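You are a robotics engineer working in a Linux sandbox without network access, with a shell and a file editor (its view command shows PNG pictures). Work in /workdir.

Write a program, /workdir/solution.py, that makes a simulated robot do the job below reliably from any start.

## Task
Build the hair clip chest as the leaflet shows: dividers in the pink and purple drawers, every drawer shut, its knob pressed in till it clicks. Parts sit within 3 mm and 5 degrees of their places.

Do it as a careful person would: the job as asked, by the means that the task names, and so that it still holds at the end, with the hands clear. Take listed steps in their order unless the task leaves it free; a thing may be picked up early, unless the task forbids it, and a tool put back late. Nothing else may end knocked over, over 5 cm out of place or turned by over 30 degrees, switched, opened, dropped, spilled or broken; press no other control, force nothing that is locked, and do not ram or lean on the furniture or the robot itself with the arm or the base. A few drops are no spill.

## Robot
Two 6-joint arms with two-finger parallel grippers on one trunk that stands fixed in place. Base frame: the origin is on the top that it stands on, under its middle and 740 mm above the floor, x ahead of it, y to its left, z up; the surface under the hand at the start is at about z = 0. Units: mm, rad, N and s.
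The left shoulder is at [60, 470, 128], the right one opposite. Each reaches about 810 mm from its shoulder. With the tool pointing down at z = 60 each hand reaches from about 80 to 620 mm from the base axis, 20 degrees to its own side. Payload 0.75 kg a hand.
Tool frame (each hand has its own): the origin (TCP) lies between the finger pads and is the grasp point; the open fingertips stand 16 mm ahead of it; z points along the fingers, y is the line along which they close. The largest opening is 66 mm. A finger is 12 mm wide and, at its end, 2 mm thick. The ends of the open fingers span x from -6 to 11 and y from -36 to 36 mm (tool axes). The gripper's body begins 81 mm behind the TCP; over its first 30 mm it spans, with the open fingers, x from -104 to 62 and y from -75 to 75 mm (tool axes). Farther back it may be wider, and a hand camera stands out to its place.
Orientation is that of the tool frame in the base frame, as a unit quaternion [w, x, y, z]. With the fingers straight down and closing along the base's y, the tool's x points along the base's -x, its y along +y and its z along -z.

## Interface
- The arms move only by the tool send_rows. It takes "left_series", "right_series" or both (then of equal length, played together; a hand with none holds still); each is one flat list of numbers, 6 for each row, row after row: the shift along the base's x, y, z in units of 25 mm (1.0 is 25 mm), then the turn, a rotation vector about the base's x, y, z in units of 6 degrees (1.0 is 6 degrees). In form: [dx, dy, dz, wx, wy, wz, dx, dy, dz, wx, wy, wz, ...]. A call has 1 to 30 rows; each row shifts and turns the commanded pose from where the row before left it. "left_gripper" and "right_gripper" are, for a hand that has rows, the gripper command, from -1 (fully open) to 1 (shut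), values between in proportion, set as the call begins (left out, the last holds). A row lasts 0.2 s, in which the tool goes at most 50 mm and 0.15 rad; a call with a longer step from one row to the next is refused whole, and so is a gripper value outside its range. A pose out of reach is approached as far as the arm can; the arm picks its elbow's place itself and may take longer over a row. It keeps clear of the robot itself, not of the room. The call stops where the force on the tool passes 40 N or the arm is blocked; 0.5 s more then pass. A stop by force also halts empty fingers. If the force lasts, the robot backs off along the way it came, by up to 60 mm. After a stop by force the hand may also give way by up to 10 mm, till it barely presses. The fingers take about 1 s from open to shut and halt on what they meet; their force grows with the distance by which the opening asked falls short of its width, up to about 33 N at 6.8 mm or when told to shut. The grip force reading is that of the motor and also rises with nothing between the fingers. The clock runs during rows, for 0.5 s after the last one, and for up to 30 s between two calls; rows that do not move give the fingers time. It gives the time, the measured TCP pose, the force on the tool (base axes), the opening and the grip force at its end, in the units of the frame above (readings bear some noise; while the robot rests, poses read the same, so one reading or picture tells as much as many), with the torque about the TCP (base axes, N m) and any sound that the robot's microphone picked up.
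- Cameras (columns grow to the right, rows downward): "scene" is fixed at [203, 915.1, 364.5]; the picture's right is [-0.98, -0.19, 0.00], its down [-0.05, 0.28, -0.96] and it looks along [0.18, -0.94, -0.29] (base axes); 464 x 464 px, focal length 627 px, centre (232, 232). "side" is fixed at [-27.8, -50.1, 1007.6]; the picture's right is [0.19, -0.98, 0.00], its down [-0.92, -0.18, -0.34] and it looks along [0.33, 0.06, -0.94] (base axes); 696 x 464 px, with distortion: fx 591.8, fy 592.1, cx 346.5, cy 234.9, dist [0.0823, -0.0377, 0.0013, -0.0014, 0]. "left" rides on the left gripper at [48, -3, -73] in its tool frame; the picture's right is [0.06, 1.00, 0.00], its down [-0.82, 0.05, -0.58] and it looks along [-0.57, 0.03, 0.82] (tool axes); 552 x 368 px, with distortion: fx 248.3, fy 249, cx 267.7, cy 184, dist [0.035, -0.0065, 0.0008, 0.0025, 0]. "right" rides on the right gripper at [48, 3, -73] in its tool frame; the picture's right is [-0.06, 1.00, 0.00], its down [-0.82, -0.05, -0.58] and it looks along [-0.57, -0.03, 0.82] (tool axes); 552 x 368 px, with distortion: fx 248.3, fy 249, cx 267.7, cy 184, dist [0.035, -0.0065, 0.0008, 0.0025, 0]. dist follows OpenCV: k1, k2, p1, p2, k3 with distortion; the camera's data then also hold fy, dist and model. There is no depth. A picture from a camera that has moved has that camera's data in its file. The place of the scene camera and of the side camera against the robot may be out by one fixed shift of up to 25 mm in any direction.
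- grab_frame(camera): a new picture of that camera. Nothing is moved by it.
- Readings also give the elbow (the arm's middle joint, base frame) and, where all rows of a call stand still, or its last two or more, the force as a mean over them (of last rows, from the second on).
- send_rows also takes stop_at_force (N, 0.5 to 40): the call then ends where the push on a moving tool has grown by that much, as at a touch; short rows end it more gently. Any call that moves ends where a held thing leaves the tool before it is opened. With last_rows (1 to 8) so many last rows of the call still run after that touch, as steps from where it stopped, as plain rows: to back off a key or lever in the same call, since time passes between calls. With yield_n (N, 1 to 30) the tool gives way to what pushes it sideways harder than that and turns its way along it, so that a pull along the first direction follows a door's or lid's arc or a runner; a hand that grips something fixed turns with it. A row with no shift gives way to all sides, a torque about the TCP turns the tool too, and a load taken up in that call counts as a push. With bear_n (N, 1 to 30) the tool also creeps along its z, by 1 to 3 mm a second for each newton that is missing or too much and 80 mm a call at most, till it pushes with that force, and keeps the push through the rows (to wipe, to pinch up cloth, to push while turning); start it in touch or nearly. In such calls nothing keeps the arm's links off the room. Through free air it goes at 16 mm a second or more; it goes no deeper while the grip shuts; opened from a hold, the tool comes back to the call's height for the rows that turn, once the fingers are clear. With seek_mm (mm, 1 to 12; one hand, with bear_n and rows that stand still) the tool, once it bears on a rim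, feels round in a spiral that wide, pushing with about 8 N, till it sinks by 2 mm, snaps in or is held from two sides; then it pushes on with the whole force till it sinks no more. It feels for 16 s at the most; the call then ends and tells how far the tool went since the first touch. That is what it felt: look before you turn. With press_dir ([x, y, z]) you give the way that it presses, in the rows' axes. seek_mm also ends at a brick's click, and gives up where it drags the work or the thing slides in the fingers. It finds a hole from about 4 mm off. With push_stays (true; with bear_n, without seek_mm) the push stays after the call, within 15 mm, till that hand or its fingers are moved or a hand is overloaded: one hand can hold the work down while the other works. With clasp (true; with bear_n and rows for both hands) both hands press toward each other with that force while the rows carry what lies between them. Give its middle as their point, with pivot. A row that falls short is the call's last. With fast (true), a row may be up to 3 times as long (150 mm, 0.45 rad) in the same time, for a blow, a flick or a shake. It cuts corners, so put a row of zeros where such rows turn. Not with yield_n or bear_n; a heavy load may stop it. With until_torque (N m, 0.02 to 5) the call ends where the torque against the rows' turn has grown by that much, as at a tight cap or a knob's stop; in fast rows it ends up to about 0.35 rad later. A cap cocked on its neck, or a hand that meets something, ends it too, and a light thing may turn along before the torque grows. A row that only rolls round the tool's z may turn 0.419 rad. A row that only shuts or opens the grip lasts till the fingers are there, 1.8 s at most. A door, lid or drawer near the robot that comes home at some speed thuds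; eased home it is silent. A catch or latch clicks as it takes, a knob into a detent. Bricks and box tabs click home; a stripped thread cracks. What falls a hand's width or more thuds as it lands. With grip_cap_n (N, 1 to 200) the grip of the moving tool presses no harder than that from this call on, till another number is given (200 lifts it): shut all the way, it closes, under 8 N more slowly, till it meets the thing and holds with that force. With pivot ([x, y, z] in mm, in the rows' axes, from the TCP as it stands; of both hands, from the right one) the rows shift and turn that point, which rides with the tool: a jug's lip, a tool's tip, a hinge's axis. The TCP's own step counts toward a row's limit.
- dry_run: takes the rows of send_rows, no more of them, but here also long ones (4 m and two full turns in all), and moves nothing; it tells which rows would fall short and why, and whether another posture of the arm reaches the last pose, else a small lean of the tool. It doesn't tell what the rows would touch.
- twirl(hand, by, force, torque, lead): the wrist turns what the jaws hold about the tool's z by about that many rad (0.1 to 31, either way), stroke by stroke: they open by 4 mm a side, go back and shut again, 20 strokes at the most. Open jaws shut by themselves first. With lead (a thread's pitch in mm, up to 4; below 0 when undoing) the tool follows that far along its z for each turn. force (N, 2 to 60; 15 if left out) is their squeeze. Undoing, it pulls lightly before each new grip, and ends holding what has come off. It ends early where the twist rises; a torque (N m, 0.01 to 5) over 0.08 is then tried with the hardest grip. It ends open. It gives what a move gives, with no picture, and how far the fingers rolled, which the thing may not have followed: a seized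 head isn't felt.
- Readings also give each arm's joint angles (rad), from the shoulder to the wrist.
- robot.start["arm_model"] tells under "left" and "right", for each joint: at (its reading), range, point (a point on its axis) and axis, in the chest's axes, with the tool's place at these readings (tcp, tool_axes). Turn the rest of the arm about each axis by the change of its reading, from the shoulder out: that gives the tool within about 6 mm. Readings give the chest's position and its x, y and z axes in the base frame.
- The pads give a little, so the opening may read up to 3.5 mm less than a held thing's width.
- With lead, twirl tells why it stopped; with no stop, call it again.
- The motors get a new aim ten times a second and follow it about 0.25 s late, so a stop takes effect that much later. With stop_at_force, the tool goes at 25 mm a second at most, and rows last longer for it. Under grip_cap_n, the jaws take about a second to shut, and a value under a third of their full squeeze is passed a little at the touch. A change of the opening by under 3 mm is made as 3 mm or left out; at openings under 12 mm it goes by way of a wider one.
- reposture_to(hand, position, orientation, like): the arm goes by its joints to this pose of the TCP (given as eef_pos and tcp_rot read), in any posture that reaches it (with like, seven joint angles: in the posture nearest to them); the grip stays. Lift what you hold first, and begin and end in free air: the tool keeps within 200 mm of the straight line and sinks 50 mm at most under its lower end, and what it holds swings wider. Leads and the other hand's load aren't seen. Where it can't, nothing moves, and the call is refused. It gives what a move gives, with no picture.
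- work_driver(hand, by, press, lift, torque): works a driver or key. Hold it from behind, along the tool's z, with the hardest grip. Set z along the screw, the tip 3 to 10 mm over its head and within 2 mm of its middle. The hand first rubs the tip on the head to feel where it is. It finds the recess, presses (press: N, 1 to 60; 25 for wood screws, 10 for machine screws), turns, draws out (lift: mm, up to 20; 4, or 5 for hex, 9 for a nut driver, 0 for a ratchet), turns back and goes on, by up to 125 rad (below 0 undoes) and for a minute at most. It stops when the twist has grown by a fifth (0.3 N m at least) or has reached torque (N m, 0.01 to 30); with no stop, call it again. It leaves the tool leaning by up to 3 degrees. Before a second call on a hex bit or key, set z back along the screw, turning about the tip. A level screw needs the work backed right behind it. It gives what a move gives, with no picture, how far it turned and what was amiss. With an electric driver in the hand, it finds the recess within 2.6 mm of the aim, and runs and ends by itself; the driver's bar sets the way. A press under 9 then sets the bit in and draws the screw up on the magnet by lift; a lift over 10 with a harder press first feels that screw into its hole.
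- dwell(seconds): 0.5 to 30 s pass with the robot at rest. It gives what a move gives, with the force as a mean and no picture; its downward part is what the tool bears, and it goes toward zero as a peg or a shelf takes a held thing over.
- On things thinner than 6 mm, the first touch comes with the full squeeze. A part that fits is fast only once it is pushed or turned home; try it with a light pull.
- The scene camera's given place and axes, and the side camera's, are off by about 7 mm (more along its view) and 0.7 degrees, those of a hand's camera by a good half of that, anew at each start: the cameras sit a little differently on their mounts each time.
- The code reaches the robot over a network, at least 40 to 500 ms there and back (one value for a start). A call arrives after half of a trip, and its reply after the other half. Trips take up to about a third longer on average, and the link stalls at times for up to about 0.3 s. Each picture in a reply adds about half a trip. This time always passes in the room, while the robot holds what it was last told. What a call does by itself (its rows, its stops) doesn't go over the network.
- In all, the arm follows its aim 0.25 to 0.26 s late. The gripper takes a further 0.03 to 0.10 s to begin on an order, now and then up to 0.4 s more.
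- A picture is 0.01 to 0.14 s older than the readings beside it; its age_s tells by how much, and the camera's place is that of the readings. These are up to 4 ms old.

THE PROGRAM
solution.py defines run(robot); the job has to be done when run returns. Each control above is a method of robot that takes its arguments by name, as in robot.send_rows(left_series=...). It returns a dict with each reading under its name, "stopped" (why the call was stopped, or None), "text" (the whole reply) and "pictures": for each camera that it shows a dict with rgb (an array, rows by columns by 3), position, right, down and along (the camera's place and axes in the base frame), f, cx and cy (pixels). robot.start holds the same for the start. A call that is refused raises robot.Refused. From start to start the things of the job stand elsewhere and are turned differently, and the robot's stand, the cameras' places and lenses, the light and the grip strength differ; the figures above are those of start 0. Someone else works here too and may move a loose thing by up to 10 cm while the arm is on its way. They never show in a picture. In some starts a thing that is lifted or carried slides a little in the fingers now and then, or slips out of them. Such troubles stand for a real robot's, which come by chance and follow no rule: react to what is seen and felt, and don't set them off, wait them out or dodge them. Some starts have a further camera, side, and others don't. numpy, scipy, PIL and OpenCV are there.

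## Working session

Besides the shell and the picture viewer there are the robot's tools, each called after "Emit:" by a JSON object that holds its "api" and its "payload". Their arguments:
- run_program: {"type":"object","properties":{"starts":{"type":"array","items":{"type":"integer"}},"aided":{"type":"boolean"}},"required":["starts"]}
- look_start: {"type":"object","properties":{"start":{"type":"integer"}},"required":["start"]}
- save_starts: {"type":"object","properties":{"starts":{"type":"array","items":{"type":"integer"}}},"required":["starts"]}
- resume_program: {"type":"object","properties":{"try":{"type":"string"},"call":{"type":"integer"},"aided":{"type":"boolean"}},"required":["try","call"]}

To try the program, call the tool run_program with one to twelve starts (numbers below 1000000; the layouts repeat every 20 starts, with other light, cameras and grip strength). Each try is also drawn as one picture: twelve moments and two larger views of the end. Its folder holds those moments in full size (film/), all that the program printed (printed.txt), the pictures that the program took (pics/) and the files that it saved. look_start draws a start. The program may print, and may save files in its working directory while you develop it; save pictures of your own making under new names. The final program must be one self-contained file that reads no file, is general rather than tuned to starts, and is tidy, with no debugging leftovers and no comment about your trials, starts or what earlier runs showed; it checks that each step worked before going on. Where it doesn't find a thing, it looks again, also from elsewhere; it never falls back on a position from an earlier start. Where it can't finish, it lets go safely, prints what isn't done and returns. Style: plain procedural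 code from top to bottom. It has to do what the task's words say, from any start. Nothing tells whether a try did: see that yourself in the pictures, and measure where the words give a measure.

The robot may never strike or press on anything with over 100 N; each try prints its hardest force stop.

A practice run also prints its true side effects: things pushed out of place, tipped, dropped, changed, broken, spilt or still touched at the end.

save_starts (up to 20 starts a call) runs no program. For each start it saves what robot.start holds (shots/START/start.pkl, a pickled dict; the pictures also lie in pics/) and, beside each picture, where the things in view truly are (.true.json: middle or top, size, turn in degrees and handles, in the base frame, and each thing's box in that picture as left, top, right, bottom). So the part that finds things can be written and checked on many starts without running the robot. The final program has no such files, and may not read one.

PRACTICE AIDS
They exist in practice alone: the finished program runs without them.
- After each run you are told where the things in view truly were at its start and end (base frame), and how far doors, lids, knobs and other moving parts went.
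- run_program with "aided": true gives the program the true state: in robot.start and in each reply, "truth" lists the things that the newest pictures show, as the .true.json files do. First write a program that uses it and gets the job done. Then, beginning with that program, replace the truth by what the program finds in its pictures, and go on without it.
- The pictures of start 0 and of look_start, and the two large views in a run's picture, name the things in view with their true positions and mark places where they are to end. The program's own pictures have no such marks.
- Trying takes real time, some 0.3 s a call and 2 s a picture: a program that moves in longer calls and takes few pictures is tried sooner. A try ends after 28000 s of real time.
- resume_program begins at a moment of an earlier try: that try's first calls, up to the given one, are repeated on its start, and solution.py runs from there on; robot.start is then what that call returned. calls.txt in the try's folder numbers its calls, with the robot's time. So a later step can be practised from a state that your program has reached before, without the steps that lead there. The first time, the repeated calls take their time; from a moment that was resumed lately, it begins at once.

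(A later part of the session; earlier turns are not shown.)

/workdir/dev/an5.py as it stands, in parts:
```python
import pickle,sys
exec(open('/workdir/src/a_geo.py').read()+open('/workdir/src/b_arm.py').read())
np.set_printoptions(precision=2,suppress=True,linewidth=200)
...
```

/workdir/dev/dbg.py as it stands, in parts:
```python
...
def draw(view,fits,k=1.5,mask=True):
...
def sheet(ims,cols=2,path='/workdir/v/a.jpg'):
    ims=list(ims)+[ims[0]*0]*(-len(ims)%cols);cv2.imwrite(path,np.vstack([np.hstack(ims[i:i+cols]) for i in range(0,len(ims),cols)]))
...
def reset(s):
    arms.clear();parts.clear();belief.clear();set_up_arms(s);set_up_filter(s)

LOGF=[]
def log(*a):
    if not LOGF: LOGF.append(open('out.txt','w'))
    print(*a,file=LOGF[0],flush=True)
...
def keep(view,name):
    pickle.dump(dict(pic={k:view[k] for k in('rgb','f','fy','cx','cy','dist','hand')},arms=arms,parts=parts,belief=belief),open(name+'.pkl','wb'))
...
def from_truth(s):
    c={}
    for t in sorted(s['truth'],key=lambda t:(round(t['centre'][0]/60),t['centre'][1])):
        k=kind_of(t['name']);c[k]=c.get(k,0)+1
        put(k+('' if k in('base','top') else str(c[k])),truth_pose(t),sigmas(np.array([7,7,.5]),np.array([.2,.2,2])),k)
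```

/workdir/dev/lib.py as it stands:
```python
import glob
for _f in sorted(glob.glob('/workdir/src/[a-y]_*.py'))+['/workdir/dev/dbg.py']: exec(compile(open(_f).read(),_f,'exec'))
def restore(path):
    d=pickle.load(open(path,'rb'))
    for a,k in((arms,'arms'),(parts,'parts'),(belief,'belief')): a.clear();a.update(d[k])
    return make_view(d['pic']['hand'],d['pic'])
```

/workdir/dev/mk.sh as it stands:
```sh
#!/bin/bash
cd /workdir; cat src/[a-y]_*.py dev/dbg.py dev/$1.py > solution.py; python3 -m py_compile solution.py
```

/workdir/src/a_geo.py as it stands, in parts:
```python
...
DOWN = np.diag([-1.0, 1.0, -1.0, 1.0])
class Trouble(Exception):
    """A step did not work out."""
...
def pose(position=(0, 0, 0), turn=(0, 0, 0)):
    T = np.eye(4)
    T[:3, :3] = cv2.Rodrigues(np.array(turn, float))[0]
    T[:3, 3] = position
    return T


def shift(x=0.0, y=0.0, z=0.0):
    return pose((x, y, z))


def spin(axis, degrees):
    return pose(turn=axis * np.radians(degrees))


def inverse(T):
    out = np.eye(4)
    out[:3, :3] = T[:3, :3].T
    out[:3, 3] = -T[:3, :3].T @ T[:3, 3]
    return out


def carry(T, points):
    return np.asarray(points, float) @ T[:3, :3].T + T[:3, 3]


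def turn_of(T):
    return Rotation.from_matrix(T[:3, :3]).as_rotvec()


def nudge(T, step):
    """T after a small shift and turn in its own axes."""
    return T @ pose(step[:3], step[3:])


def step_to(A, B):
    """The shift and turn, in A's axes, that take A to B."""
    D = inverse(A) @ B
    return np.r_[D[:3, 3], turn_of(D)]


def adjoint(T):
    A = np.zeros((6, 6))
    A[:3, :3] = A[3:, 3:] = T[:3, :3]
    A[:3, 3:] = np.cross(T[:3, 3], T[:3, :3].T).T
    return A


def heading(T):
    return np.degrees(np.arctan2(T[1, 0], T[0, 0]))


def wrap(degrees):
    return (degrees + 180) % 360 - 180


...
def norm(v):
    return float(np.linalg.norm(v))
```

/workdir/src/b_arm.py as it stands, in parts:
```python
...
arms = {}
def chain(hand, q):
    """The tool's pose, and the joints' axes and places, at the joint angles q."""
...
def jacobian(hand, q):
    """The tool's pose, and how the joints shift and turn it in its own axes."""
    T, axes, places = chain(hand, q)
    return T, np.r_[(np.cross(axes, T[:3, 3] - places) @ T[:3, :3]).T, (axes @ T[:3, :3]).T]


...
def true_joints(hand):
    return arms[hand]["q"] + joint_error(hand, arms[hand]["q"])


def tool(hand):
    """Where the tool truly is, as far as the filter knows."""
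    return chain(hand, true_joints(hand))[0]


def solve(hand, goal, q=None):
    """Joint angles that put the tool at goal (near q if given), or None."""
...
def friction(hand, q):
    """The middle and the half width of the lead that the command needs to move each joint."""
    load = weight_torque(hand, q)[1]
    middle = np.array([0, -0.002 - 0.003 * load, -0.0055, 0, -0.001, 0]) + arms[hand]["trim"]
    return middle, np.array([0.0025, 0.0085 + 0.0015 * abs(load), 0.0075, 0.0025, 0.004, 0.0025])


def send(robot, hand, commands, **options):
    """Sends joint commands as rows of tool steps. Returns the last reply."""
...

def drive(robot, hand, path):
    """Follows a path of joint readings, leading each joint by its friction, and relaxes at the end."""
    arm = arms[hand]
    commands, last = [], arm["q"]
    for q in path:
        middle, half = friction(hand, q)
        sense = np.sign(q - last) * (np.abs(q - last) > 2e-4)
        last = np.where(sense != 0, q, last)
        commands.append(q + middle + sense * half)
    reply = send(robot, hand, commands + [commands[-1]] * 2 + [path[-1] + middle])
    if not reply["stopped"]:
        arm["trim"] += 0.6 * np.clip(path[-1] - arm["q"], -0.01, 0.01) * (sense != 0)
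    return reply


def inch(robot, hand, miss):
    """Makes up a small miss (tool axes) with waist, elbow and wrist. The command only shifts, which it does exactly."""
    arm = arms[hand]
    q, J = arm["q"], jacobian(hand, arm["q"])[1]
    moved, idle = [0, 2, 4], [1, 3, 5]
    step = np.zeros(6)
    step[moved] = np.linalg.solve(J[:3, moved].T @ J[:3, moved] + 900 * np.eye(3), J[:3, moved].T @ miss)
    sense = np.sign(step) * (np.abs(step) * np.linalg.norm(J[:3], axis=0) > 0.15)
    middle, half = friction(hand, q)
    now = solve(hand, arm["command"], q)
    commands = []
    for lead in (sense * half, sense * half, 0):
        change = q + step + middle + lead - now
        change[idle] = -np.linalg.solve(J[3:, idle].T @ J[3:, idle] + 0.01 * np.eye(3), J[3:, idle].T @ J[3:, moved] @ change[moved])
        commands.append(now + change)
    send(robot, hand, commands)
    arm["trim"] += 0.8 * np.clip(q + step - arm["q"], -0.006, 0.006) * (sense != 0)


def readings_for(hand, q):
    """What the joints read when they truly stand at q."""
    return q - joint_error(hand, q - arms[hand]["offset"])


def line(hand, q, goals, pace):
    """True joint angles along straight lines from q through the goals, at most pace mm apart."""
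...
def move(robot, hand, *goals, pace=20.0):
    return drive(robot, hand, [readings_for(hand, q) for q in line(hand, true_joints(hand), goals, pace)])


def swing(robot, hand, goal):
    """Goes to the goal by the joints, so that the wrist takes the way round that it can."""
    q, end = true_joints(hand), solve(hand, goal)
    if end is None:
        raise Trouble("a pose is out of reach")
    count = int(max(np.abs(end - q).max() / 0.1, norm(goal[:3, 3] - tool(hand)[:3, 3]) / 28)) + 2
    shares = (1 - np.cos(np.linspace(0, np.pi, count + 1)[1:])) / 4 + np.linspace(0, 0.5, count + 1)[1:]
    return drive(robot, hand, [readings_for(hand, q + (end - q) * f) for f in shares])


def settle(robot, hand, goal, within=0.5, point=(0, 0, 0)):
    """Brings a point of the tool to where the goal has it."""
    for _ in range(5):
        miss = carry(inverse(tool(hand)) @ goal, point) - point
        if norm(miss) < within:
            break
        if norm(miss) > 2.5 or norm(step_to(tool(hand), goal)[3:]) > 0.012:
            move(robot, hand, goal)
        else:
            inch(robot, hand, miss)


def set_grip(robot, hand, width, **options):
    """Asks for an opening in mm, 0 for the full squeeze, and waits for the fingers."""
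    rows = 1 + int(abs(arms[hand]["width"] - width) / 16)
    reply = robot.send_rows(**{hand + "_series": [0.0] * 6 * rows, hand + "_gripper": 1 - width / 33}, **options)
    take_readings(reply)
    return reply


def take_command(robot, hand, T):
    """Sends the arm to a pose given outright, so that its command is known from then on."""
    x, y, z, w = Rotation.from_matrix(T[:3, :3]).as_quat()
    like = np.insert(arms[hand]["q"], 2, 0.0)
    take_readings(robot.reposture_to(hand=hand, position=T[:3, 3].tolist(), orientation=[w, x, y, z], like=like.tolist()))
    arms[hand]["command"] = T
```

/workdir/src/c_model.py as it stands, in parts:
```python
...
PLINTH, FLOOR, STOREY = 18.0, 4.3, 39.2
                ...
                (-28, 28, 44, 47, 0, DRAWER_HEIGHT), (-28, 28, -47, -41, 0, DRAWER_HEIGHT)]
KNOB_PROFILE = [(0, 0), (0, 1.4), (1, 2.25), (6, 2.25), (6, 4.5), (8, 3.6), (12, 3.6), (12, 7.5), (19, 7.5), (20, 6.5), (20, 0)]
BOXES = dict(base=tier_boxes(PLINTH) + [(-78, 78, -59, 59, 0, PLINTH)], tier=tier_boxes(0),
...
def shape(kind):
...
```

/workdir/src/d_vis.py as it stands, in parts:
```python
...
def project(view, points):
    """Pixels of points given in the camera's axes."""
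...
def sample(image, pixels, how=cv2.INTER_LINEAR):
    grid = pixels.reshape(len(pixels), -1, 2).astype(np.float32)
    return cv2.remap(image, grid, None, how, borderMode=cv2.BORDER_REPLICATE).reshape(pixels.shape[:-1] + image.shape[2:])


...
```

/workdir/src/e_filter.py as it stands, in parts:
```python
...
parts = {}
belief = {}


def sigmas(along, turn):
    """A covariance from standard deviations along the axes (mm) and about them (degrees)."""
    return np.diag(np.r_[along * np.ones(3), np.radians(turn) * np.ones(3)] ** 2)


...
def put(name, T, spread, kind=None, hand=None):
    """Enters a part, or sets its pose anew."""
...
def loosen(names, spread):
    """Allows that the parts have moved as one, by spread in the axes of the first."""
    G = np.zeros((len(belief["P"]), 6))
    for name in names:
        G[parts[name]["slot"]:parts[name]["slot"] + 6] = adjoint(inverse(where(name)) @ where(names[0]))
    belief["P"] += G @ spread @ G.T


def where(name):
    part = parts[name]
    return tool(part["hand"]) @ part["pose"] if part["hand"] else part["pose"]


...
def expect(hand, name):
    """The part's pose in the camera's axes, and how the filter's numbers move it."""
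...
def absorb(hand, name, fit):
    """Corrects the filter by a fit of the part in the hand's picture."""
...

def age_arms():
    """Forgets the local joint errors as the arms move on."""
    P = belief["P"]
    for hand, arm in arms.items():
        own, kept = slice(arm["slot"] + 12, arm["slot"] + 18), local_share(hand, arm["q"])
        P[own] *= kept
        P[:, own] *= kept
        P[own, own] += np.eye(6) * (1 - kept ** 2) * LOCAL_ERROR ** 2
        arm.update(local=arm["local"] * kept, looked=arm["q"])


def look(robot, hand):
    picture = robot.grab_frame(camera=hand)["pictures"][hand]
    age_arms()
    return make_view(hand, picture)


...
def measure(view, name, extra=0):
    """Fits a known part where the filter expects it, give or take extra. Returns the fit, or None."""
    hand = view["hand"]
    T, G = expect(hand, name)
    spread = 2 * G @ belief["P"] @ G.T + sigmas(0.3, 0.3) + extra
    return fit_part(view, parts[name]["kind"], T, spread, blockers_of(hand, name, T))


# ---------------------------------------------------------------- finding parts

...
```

View /workdir/v/a.jpg

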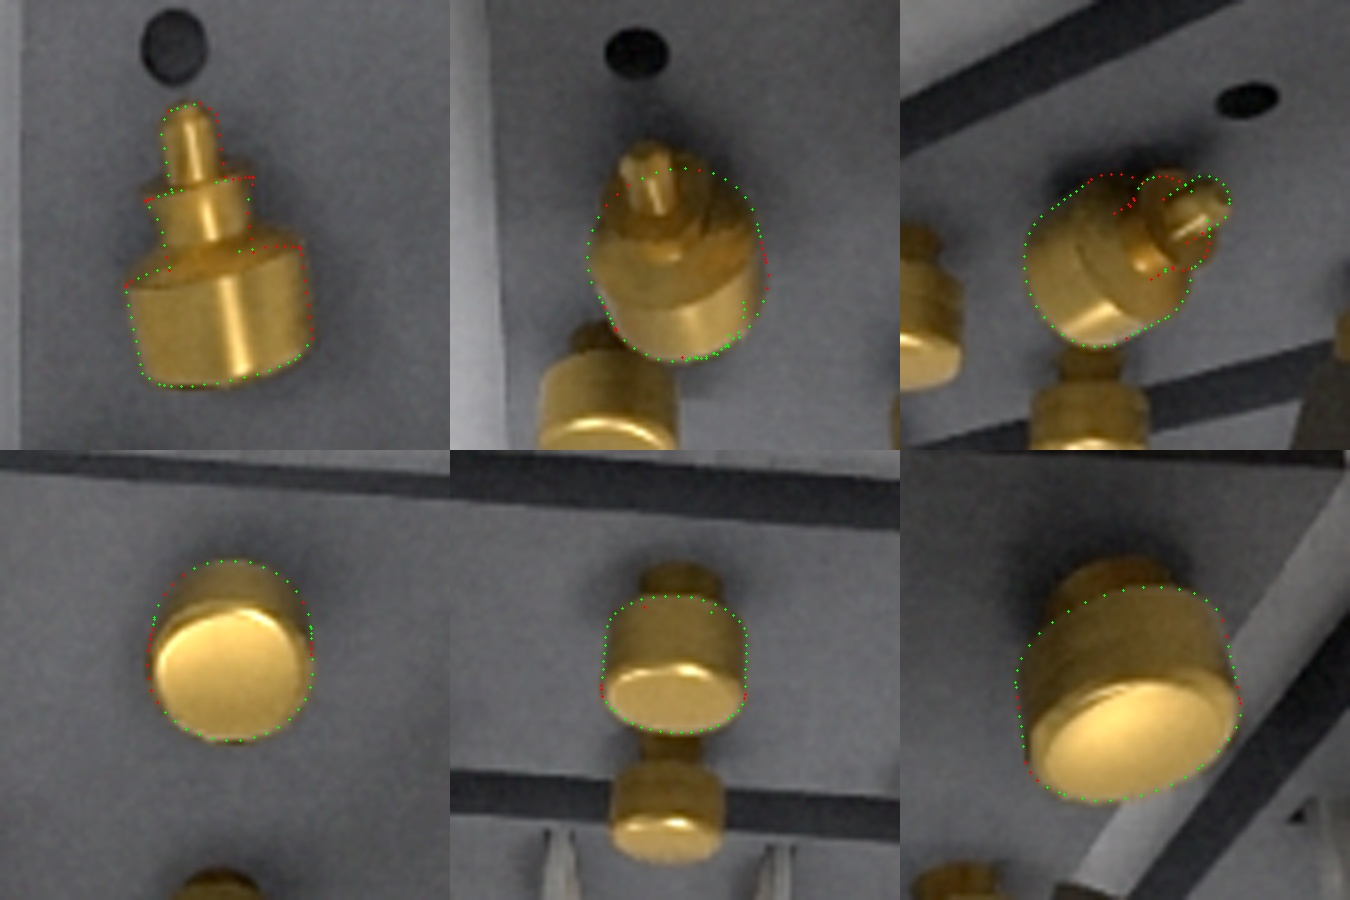

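```bash
cd /workdir; python3 - <<'E'
s=open('src/c_model.py').read()
s=s.replace("[(0, 0), (0, 1.4), (1, 2.25), (6, 2.25), (6, 4.5), (8, 3.6), (12, 3.6), (12, 7.5), (19, 7.5), (20, 6.5), (20, 0)]",
"[(0, 0), (0, 1.2), (1, 2.1), (6, 2.1), (6, 4.5), (8, 3.5), (10.5, 3.5), (12.3, 7.5), (19, 7.5), (20, 6.5), (20, 0)]")
open('src/c_model.py','w').write(s)

s=open('src/b_arm.py').read()
a=s.index('def drive(');b=s.index('def inch(')
s=s[:a]+'''def drive(robot, hand, path, origin=None):
    """Follows a path of joint readings, leading each joint by its friction, and relaxes at the end.

    In free air, what is missed at the end trims the next command. A path from a given origin may touch things.
    """
    arm = arms[hand]
    commands, last = [], arm["q"] if origin is None else origin
    for q in path:
        middle, half = friction(hand, q)
        sense = np.sign(q - last) * (np.abs(q - last) > 2e-4)
        last = np.where(sense != 0, q, last)
        commands.append(q + middle + sense * half)
    reply = send(robot, hand, commands + [commands[-1]] * 2 + [path[-1] + middle])
    if origin is None and not reply["stopped"]:
        arm["trim"] += 0.6 * np.clip(path[-1] - arm["q"], -0.01, 0.01) * (sense != 0)
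    return reply


'''+s[b:]
a=s.index('def swing(');b=s.index('def settle(')
s=s[:a]+'''def press(robot, hand, *goals, pace=2.0):
    """Aims at the goals in turn, from the first on. The soft joints give about 1 mm for each N."""
    q = solve(hand, goals[0], true_joints(hand))
    if q is None:
        raise Trouble("a pose is out of reach")
    return drive(robot, hand, [readings_for(hand, p) for p in line(hand, q, goals[1:], pace)], readings_for(hand, q))


def travel(robot, hand, goal, height):
    """Rises to the height, crosses by the joints so that the wrist turns the way it can, and comes down to the goal."""
    here = tool(hand)
    up, over = (shift(z=max(0.0, height - T[2, 3])) @ T for T in (here, goal))
    path, end = line(hand, true_joints(hand), [up], 15.0), solve(hand, over)
    if end is None:
        raise Trouble("a pose is out of reach")
    q = path[-1]
    count = int(max(np.abs(end - q).max() / 0.11, norm(over[:3, 3] - up[:3, 3]) / 28)) + 2
    for f in (1 - np.cos(np.linspace(0, np.pi, count + 1)[1:])) / 4 + np.linspace(0, 0.5, count + 1)[1:]:
        between = q + (end - q) * f
        T = chain(hand, between)[0]
        raised = solve(hand, shift(z=max(0.0, min(up[2, 3], over[2, 3]) - T[2, 3])) @ T, between)
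        path.append(between if raised is None else raised)
    return drive(robot, hand, [readings_for(hand, p) for p in path + line(hand, end, [goal], 15.0)])


def strain(hand, *poses):
    """How near the poses bring the arm to its limits: 0 when at ease, infinite when out of reach."""
    total, limits = 0.0, arms[hand]["limits"]
    for T in poses:
        q = solve(hand, T)
        if q is None:
            return np.inf
        reading, elbow = readings_for(hand, q), chain(hand, q)[2][2]
        room = np.r_[reading - limits[:, 0], limits[:, 1] - reading, reading[2] - 0.45, reading[4] - 0.1, (elbow[1] + 505) / 100]
        if room.min() < 0.08:
            return np.inf
        total += (np.maximum(0, 1 - room / 0.45) ** 2).sum()
    return total


'''+s[b:]
open('src/b_arm.py','w').write(s)

s=open('src/e_filter.py').read()
s=s.replace('''def where(name):''','''def attach(name, carrier, place, spread):
    """Sets a part down at a place in the axes of another, and counts it to the chest."""
    put(name, where(carrier) @ place, spread)
    P, A = belief["P"], adjoint(inverse(place))
    own, other = (slice(parts[n]["slot"], parts[n]["slot"] + 6) for n in (name, carrier))
    P[own] = A @ P[other]
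    P[:, own] = P[:, other] @ A.T
    P[own, own] += spread
    parts[name]["built"] = True


def where(name):''')
s=s.replace('''def age_arms():''','''def surprise(hand, name, fit):
    """The squared distance, in standard deviations, between a fit and what the filter expected."""
    T, G = expect(hand, name)
    A = fit["rows"]
    miss = fit["miss"] - A @ step_to(fit["pose"], T)
    return miss @ np.linalg.solve(np.eye(6) + A @ (G @ belief["P"] @ G.T + sigmas(0.12, 0.1)) @ A.T, miss)


def age_arms():''')
s=s.replace('''# ---------------------------------------------------------------- finding parts''','''def level(slack):
    """The spread of a thing that slides and turns on the table."""
    return sigmas(np.array([slack, slack, 0.0]), np.array([0.0, 0.0, 0.6 * slack]))


def chest():
    return [name for name in parts if parts[name]["built"]]


def sight(view, name, slacks=(0, 3, 10)):
    """Measures a part and corrects the filter, allowing that it moved if it must have. Tells whether it showed."""
    hand, part = view["hand"], parts[name]
    for slack in slacks:
        extra = sigmas(slack, 1.5 * slack) if part["hand"] else level(slack)
        fit = measure(view, name, extra)
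        note(view, name, slack, fit)
        if fit and fit["quality"] > GOOD_FIT[part["kind"]]:
            if surprise(hand, name, fit) > 25:
                together = [name] + [n for n in chest() if n != name and part["built"]]
                loosen(together, extra + (sigmas(1, 2) if part["hand"] else level(2)))
            absorb(hand, name, fit)
            return True
    return False


# ---------------------------------------------------------------- finding parts''')
s=s.replace("belief = {}\n","belief = {}\nGOOD_FIT = dict(base=0.55, tier=0.55, top=0.55, purple=0.55, green=0.55, pink=0.55, divider=0.45, knob=0.45)\n",1)
open('src/e_filter.py','w').write(s)
E
cat > src/f_hands.py <<'E'


# ---------------------------------------------------------------- taking and placing

PAD = np.array([3.0, 0.0, 12.0])
PARK = dict(left=shift(250, 290, 230) @ DOWN, right=shift(270, -270, 230) @ DOWN)


def grasps(point, turns, leans):
    """Tool poses in a part's axes with the pads at the point, each with a cost for its lean."""
    return [(shift(*point) @ spin(Z, turn) @ spin(Y, -lean) @ DOWN @ pose(-PAD), abs(lean) / 100)
            for turn in turns for lean in leans]


def easiest(hand, options, *places):
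    """The grasp that strains the arm least with the part at and just above these places, and its cost."""
    costs = [cost + strain(hand, *[shift(z=rise) @ T @ G for T in places for rise in (0, 45)]) for G, cost in options]
    return options[int(np.argmin(costs))][0], min(costs)


def clear_height():
    """A height of the TCP at which a hand passes over all the parts."""
    return max(where(name)[2, 3] + shape(parts[name]["kind"])["high"][2] for name in parts if not parts[name]["hand"]) + 65


def park(robot, hand):
    travel(robot, hand, PARK[hand], min(clear_height(), tool(hand)[2, 3] + 60))


def take_hold(hand, name, G):
    """Enters a part as held: the pads centre it and square it, and leave the rest as it stood."""
    G = nudge(G, step_to(G, inverse(where(name)) @ tool(hand)) * (1, 0, 1, 0, 1, 0))
    A = adjoint(G @ pose(PAD))
    put(name, inverse(G), A @ sigmas(np.array([1.0, 0.5, 1.0]), np.array([2.0, 2.0, 1.5])) @ A.T, hand=hand)
    parts[name]["racked"] = False


def pick(robot, hand, name, G, opening, width):
    """Looks at the part from above and from close by, grips it and checks the grip."""
    set_grip(robot, hand, 66)
    travel(robot, hand, shift(z=65) @ where(name) @ G, clear_height())
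    if not sight(look(robot, hand), name):
        raise Trouble(name + " is not where it was")
    if opening < 66:
        set_grip(robot, hand, opening)
    move(robot, hand, shift(z=26) @ where(name) @ G, pace=12)
    if not sight(look(robot, hand), name):
        raise Trouble(name + " is not where it was")
    goal = where(name) @ G
    move(robot, hand, shift(z=20) @ goal, goal, pace=7)
    settle(robot, hand, goal, 0.9, PAD)
    log('  pick miss', step_to(tool(hand), goal) * [1, 1, 1, 57, 57, 57])
    set_grip(robot, hand, 0)
    log('  width', arms[hand]["width"])
    if not width - 3.8 < arms[hand]["width"] < width + 1.5:
        raise Trouble("the grip on " + name + " failed")
    take_hold(hand, name, G)


def holding(name, place):
    """The tool pose that has the held part at the place."""
    return place @ inverse(parts[name]["pose"])


def offset(name, place, point=(0, 0, 0)):
    """How far a point of the part is from where the place has it, in the place's axes."""
    return carry(inverse(place) @ where(name), point) - point
E
cat > src/g_steps.py <<'E'


# ---------------------------------------------------------------- the steps of the leaflet

def corners(name):
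    form = shape(parts[name]["kind"])
    return carry(where(name), [(x, y, 0) for x in (form["low"][0], form["high"][0]) for y in (form["low"][1], form["high"][1])])


def place_base(robot):
    """Slides the base to where both arms reach it, with its front toward the robot."""
    start = where("base")
    others = np.vstack([corners(name) for name in parts if name != "base"])[:, 1]
    right, left = others[others < start[1, 3]].max(initial=-200), others[others > start[1, 3]].min(initial=200)
    spot = shift(285, min(max(0, right + 120), left - 108), start[2, 3]) @ spin(Z, -90)
    lane = (left + right) / 2
    options = grasps((0, 0, PLINTH + STOREY - 16), (90, -90), (0, 15, -15, 25, -25))
    hand = min(arms, key=lambda hand: easiest(hand, options, start, spot)[1])
    G = easiest(hand, options, start, spot)[0]
    pick(robot, hand, "base", G, 34, 6)
    start = where("base")
    turn = np.degrees(solve(hand, holding("base", spot))[5] - true_joints(hand)[5]) * -jacobian(hand, true_joints(hand))[1][5, 5]
    turn += wrap(heading(spot) - heading(start) - turn)
    middle = (start[0, 3] + spot[0, 3]) / 2
    places = [shift(middle, lane, start[2, 3] + 6) @ spin(Z, heading(start) + turn * f) for f in (0, 1 / 3, 2 / 3, 1)]
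    places = [start, shift(z=6) @ start] + places + [shift(z=6) @ spot, spot]
    press(robot, hand, *[holding("base", T) for T in places], pace=12)
    log('  base', offset("base", spot), turn)
    put("base", shift(*where("base")[:2, 3], start[2, 3]) @ spin(Z, heading(where("base"))), level(3) + sigmas(1, 0.3))
    parts["base"]["built"] = True
    set_grip(robot, hand, 40)
    move(robot, hand, shift(z=70) @ tool(hand))
    set_grip(robot, hand, 66)
    if not sight(look(robot, hand), "base"):
        raise Trouble("the base is not where it was put")
    park(robot, hand)


def drawer_place(storey, side):
    """A shut drawer's pose in the axes of its storey."""
    return shift(31.5 * side, -2.4, FLOOR + PLINTH * (storey == "base"))


def put_drawer(robot, name, storey, side):
    hand, rear = "right", (0, 47, 10)

    def at(out, up=0.0, across=0.0):
        return where(storey) @ drawer_place(storey, side) @ shift(across, -out, up)

    G = easiest(hand, grasps((0, -34, 18), (90,), (0, 10, -10, 20)), where(name), at(110), at(30))[0]
    pick(robot, hand, name, G, 66, 56)
    travel(robot, hand, holding(name, at(115, 20)), max(clear_height() - 30, 110))
    view = look(robot, hand)
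    sight(view, name), sight(view, storey)
    move(robot, hand, holding(name, at(105, 3)), holding(name, at(99, 2.5)), pace=8)
    for attempt in range(4):
        view = look(robot, hand)
        sight(view, name), sight(view, storey)
        settle(robot, hand, holding(name, at(97.5, 2.5)), 0.5, carry(parts[name]["pose"], rear))
        log('  before', offset(name, at(97.5, 2.5), rear), turn_of(inverse(at(0)) @ where(name)) * 57.3)
        press(robot, hand, *[holding(name, at(out, 2.5)) for out in (97.5, 90)])
        log('  pushed', offset(name, at(90, 2.5), rear))
        if offset(name, at(94.6), rear)[1] > 2.2:
            break
        press(robot, hand, *[holding(name, at(90, 2.5, across)) for across in (0, 2, -2, 3, -3, 0)], pace=1)
        log('  wiggled', offset(name, at(90, 2.5), rear))
        if offset(name, at(94.6), rear)[1] > 2.2:
            break
        move(robot, hand, holding(name, at(100, 2.5)), pace=5)
    view = look(robot, hand)
    sight(view, name), sight(view, storey)
    press(robot, hand, *[holding(name, at(out, up)) for out, up in ((90, 2.5), (80, 2), (30, 2), (28, -0.5))], pace=5)
    log('  slid', offset(name, at(28), rear), turn_of(inverse(at(0)) @ where(name)) * 57.3)
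    out = -offset(name, at(0))[1]
    set_grip(robot, hand, 66)
    attach(name, storey, drawer_place(storey, side) @ shift(y=-out), sigmas(np.array([0.4, 2, 0.2]), 0.4))
    view = look(robot, hand)
    sight(view, storey), sight(view, name)
    tip = shift(0, -47, 17) @ spin(Z, 90) @ spin(Y, -25) @ DOWN @ shift(2.3, 0, -15.5)
    move(robot, hand, shift(z=30) @ tool(hand), at(out + 12, 32) @ tip, at(out + 8) @ tip, pace=10)
    set_grip(robot, hand, 24)
    press(robot, hand, at(out + 8) @ tip, at(8) @ tip, at(-2) @ tip, at(-2) @ tip, pace=4)
    log('  home', step_to(at(0) @ tip, tool(hand)))
    attach(name, storey, drawer_place(storey, side), sigmas(np.array([0.4, 1, 0.2]), 0.3))
    move(robot, hand, at(15) @ tip, at(15, 50) @ tip @ spin(Y, -25), pace=12)
    set_grip(robot, hand, 66)
    view = look(robot, hand)
    sight(view, storey), sight(view, name)
    log('  end', offset(name, at(0)), turn_of(inverse(at(0)) @ where(name)) * 57.3)
E
cat >> dev/dbg.py <<'E'
NOTE=dict(view=None,fits={},n=0,save=True)
def note(view,name,slack,fit):
    if view is not NOTE['view']:
        NOTE.update(view=view,fits={},n=getattr(NOTE.get('robot'),'n',NOTE['n']+1))
        if NOTE['save']: keep(view,'%04d'%NOTE['n'])
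    NOTE['fits'][name]=fit
    h=view['hand']
    log('    [%d %s] %s s%g'%(NOTE['n'],h[0],name,slack),'none' if not fit else 'q%.2f n%d chi%.0f'%(fit['quality'],fit['support'],surprise(h,name,fit)),step_to(expect(h,name)[0],fit['pose'])*[1,1,1,57,57,57] if fit else '')
    if NOTE['save']: cv2.imwrite('%04d.jpg'%NOTE['n'],draw(view,NOTE['fits'].values()))
class Proxy:
    def __init__(s,r,n=0): s.r=r;s.n=n;s.start=r.start;s.Refused=r.Refused;NOTE['robot']=s;s.last=r.start
    def __getattr__(s,k):
        def f(**a):
            s.n+=1;x=getattr(s.r,k)(**a);s.last=x
            if x.get('truth'): s.truth=x['truth']
            if x['stopped']: log('  STOP',s.n,x['stopped'])
            for l in x['text'].split('\n'):
                if 'sound' in l or 'click' in l or 'thud' in l or 'short' in l: log('  TEXT',s.n,l)
            return x
        return f
def checkpoint(robot,tag):
    log('== %s at call %d t=%.0f cpu=%.0f'%(tag,robot.n,robot.last['t'],time.process_time()))
    pickle.dump(dict(arms=arms,parts=parts,belief=belief,n=robot.n),open('cp_%s.pk'%tag,'wb'))
def resume(robot,path):
    d=pickle.load(open(path,'rb'))
    for a,k in((arms,'arms'),(parts,'parts'),(belief,'belief')): a.clear();a.update(d[k])
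    return Proxy(robot,d['n'])
E
cat > dev/x2.py <<'E'
def run(robot):
    robot=Proxy(robot);s=robot.start;reset(s);from_truth(s)
    for n in parts: parts[n]['racked']=parts[n]['kind'] in('knob','divider')
    log(list(parts))
    for h in('right','left'): take_command(robot,h,PARK[h])
    for h,n in(('left','tier1'),('right','purple1')):
        v=look(robot,h);sight(v,n)
    place_base(robot);checkpoint(robot,'base')
    put_drawer(robot,'purple1','base',-1);checkpoint(robot,'d1')
    put_drawer(robot,'purple2','base',1);park(robot,'right');checkpoint(robot,'d2')
E
dev/mk.sh x2
```

```text
(no output)
```

Emit:
{"api": "run_program", "payload": {"starts": [0], "aided": true}}

```text
start 0: the program crashed; ended at 88 s after 45 calls; force stops 0; side effects: none; picture: runs/014_start0/film.png
truly, at the start (base frame, mm): clip chest base middle [416.0, 26.0, 32.0], turned 11.0 degrees; chest tier middle [307.0, 385.0, 27.0], turned -90.0 degrees; chest tier middle [439.0, 385.0, 27.0], turned -90.0 degrees; chest top middle [454.0, 228.0, 22.0], turned -90.0 degrees; purple chest drawer middle [428.0, -230.0, 21.0], turned -90.0 degrees; white drawer divider middle [366.0, 283.0, 19.0], turned 0.0 degrees; purple chest drawer middle [308.0, -144.0, 21.0], turned -90.0 degrees; white drawer divider middle [366.0, 248.0, 19.0], turned 0.0 degrees; green chest drawer middle [308.0, -316.0, 21.0], turned -90.0 degrees; green chest drawer middle [428.0, -144.0, 21.0], turned -90.0 degrees; pink chest drawer middle [308.0, -230.0, 21.0], turned -90.0 degrees; white drawer divider middle [366.0, 213.0, 19.0], turned 0.0 degrees; pink chest drawer middle [428.0, -316.0, 21.0], turned -90.0 degrees; white drawer divider middle [366.0, 178.0, 19.0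], turned 0.0 degrees; drawer knob middle [275.0, 270.0, 16.0], turned 90.0 degrees; drawer knob middle [275.0, 230.0, 16.0], turned 90.0 degrees
truly, at the end (base frame, mm): clip chest base middle [296.0, 9.0, 32.0], turned -88.0 degrees; chest tier middle [307.0, 385.0, 27.0], turned -90.0 degrees; chest tier middle [439.0, 385.0, 27.0], turned -90.0 degrees; chest top middle [454.0, 228.0, 22.0], turned -90.0 degrees; purple chest drawer middle [428.0, -230.0, 21.0], turned -90.0 degrees; white drawer divider middle [366.0, 283.0, 19.0], turned 0.0 degrees; purple chest drawer middle [293.0, 41.0, 39.0], turned -88.0 degrees; white drawer divider middle [366.0, 248.0, 19.0], turned 0.0 degrees; green chest drawer middle [308.0, -316.0, 21.0], turned -90.0 degrees; green chest drawer middle [428.0, -144.0, 21.0], turned -90.0 degrees; pink chest drawer middle [308.0, -230.0, 21.0], turned -90.0 degrees; white drawer divider middle [366.0, 213.0, 19.0], turned 0.0 degrees; pink chest drawer middle [428.0, -316.0, 21.0], turned -90.0 degrees; white drawer divider middle [366.0, 178.0, 19.0], turned 0.0 degrees; drawer knob middle [275.0, 270.0, 16.0], turned 90.0 degrees; drawer knob middle [275.0, 230.0, 16.0], turned 90.0 degrees
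Traceback (most recent call last):
  File "solution.py", line 1134, in run
    put_drawer(robot,'purple1','base',-1);checkpoint(robot,'d1')
                                          ~~~~~~~~~~^^^^^^^^^^^^
  File "solution.py", line 1120, in checkpoint
    log('== %s at call %d t=%.0f cpu=%.0f'%(tag,robot.n,robot.last['t'],time.process_time()))
                                                        ~~~~~~~~~~^^^^^
KeyError: 't'
```

```bash
cd /workdir; cat runs/014_start0/out.txt; tail -3 runs/014_start0/calls.txt | cut -c1-150; cat > dev/show.py <<'E'
import sys,glob,cv2,numpy as np
d=glob.glob('/workdir/runs/%s*'%sys.argv[1])[0]
ims=[cv2.resize(cv2.imread('%s/%04d.jpg'%(d,int(n))),None,fx=.8,fy=.8,interpolation=cv2.INTER_AREA) for n in sys.argv[2:]]
for im,n in zip(ims,sys.argv[2:]): cv2.putText(im,n,(5,435),0,.6,(255,255,255),2)
ims+=[ims[0]*0]*(len(ims)%2)
cv2.imwrite('/workdir/v/a.jpg',np.vstack([np.hstack(ims[i:i+2]) for i in range(0,len(ims),2)]))
E
```

```text
['green1', 'pink1', 'purple1', 'knob1', 'knob2', 'tier1', 'divider1', 'divider2', 'divider3', 'divider4', 'pink2', 'purple2', 'green2', 'base', 'tier2', 'top']
    [3 l] tier1 s0 q0.77 n135 chi1 [ 6.16  9.92 -0.06  1.43  0.22 -2.16]
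    [4 r] purple1 s0 q0.80 n84 chi1 [ 3.02  8.77  0.04  1.68 -0.5  -1.11]
    [7 l] base s0 q0.81 n229 chi1 [ 3.51  3.4   3.94 -0.41 -0.05 -0.42]
    [10 l] base s0 q0.81 n204 chi3 [ 0.1   0.09 -0.04 -0.28 -0.08  0.  ]
  pick miss [ 0.77 -0.14  0.43 -0.2  -0.16  0.08]
  width 5.8
  base [-5.51 11.9  -1.96] -100.60444615569158
    [18 l] base s0 q0.87 n229 chi2 [ 2.1  -0.53  0.11 -0.47 -0.43  0.14]
== base at call 19 t=41 cpu=2
    [22 r] purple1 s0 q0.90 n162 chi2 [-0.86 -1.17 -1.24 -0.28 -0.14  0.04]
    [24 r] purple1 s0 q0.87 n178 chi1 [-0.2  -0.07  0.06 -0.09  0.05 -0.03]
  pick miss [-0.19  0.37  0.07  0.03  0.04 -0.03]
  width 54.8
    [28 r] purple1 s0 q0.81 n145 chi0 [ 0.    0.62 -0.16  0.11 -0.28  0.17]
    [28 r] base s0 q0.72 n75 chi3 [ 2.62 -3.98  0.86 -0.27  0.06 -0.47]
    [30 r] purple1 s0 q0.79 n142 chi2 [-0.05 -0.07  0.15 -0.    0.16  0.11]
    [30 r] base s0 q0.80 n55 chi7 [-0.53  0.55  0.99  0.19  0.02  0.16]
  before [-0.1   0.21 -0.19] [ 0.07  0.07 -0.14]
  pushed [-0.25 -1.48  0.6 ]
    [36 r] purple1 s0 q0.79 n140 chi0 [-0.02 -0.02  0.06 -0.05  0.04  0.03]
    [36 r] base s0 q0.79 n54 chi2 [-0.23  0.25  0.12  0.22  0.1   0.08]
  slid [-0.83  0.88 -0.56] [-0.08  0.05  0.02]
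    [39 r] base s0 q0.77 n156 chi2 [-0.41  0.38  0.16 -0.08  0.11  0.03]
    [39 r] purple1 s0 q0.75 n147 chi11 [-0.52 -0.33 -0.85  0.25  0.07 -0.01]
  home [ 0.41  1.25 -1.25 -0.01  0.    0.  ]
    [45 r] base s0 q0.64 n161 chi3 [-0.15 -0.86  1.2  -0.04  0.07  0.03]
    [45 r] purple1 s0 q0.87 n103 chi22 [-0.14  1.43 -1.2  -0.22  0.13  0.02]
  end [-0.12  1.34 -0.64] [-0.15  0.16  0.01]
43 86.5 s send_rows
44 88.3 s send_rows
45 88.4 s grab_frame
```

```bash
cd /workdir; python3 dev/show.py 014 10 24 28 30 39 45
```

```text
(no output)
```

View /workdir/v/a.jpg

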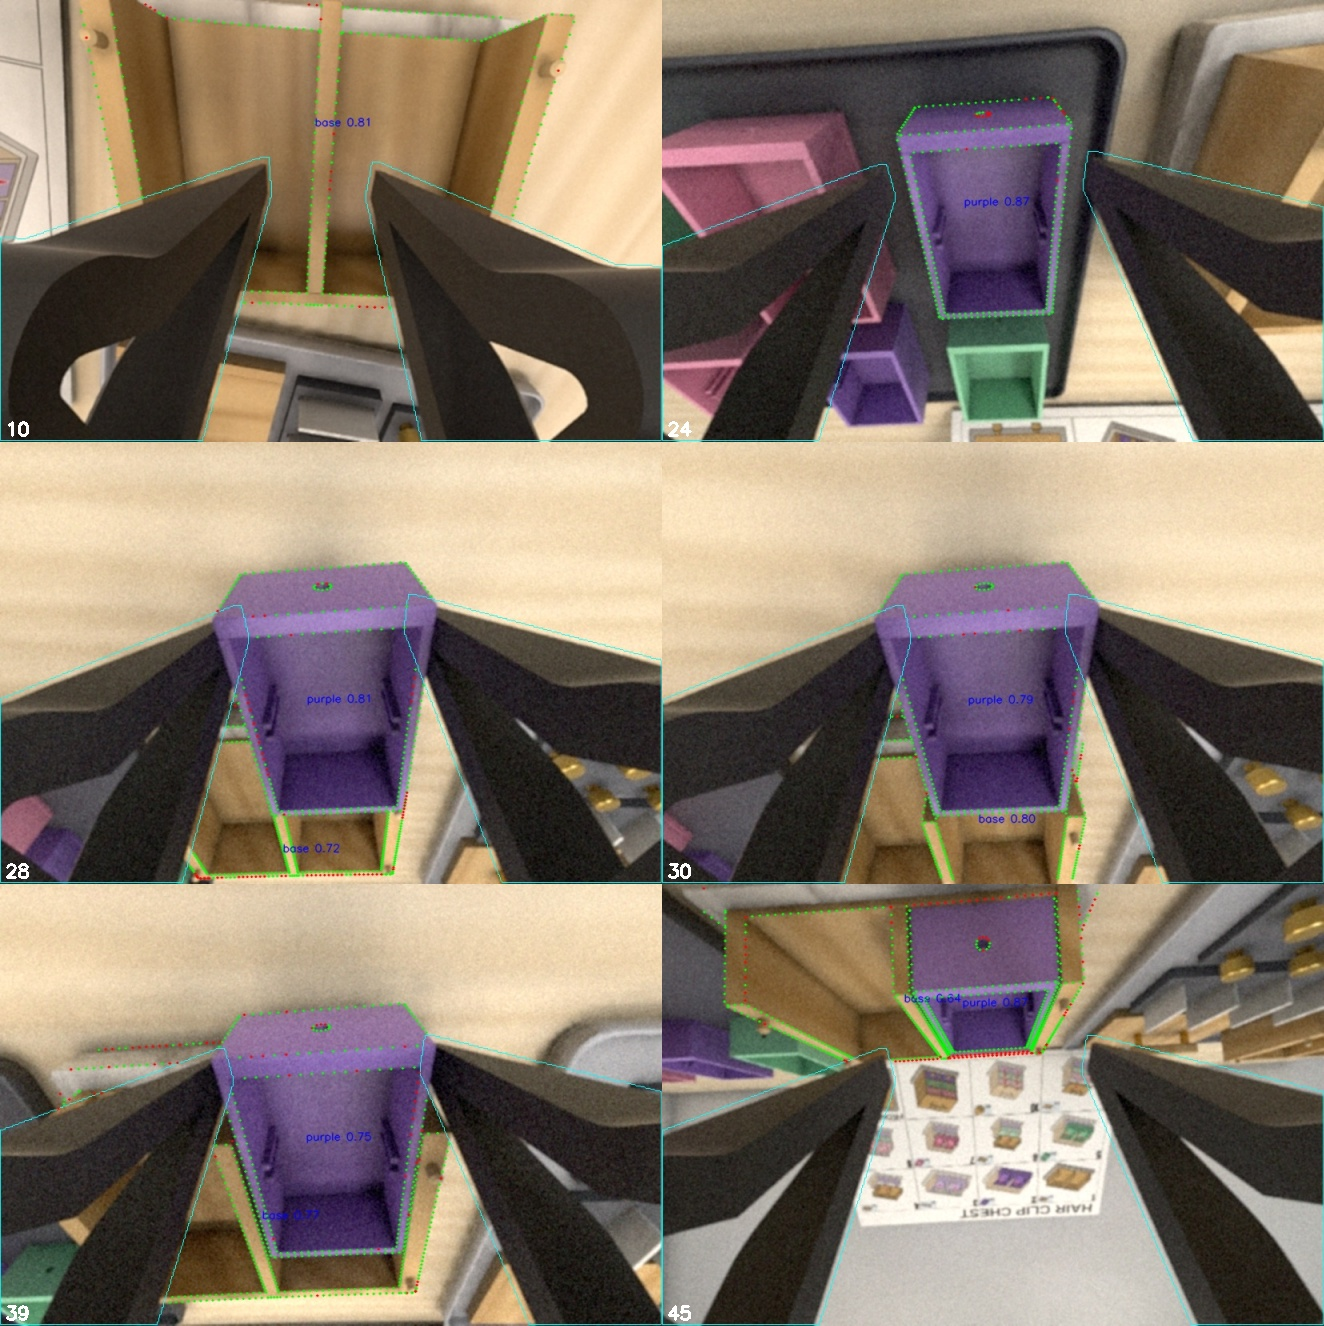

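```bash
cd /workdir; cat > dev/rib.py <<'E'
exec(open('dev/lib.py').read())
NOTE['save']=False;LOGF.append(sys.stdout)
ims=[]
for n in (24,30,39):
    v=restore('runs/014_start0/%04d.pkl'%n)
    f=measure(v,'purple1',sigmas(1,1));T=f['pose']
    g=cv2.createCLAHE(3,(4,4)).apply(cv2.GaussianBlur(v['rgb'].mean(2).astype(np.uint8),(0,0),.6))
    for sx in(-1,1):
        # rectify onto plane x=sx*X0
        for X0 in (25,23):
            ys,zs=np.meshgrid(np.arange(-12,18,.1),np.arange(36,0,-.1))
            px=project(v,carry(T,np.stack([0*ys+sx*X0,ys,zs],-1)))
            im=sample(g,px,cv2.INTER_CUBIC);im=np.clip((im.astype(float)-np.percentile(im,1))*255/(np.percentile(im,97)-np.percentile(im,1)),0,255).astype(np.uint8)
            im=cv2.cvtColor(im,cv2.COLOR_GRAY2BGR)
            for y in range(-10,18,2): cv2.line(im,(int((y+12)*10),0),(int((y+12)*10),360),(0,0,255) if y==0 else (0,120,0),1) if y in(0,) else cv2.line(im,(int((y+12)*10),170),(int((y+12)*10),180),(0,255,0))
            for z in range(0,36,2): cv2.line(im,(0,360-z*10),(20 if z%10 else 50,360-z*10),(0,255,0))
            ims.append(im)
sheet(ims,4)
E
python3 dev/rib.py
```

```text
(no output)
```

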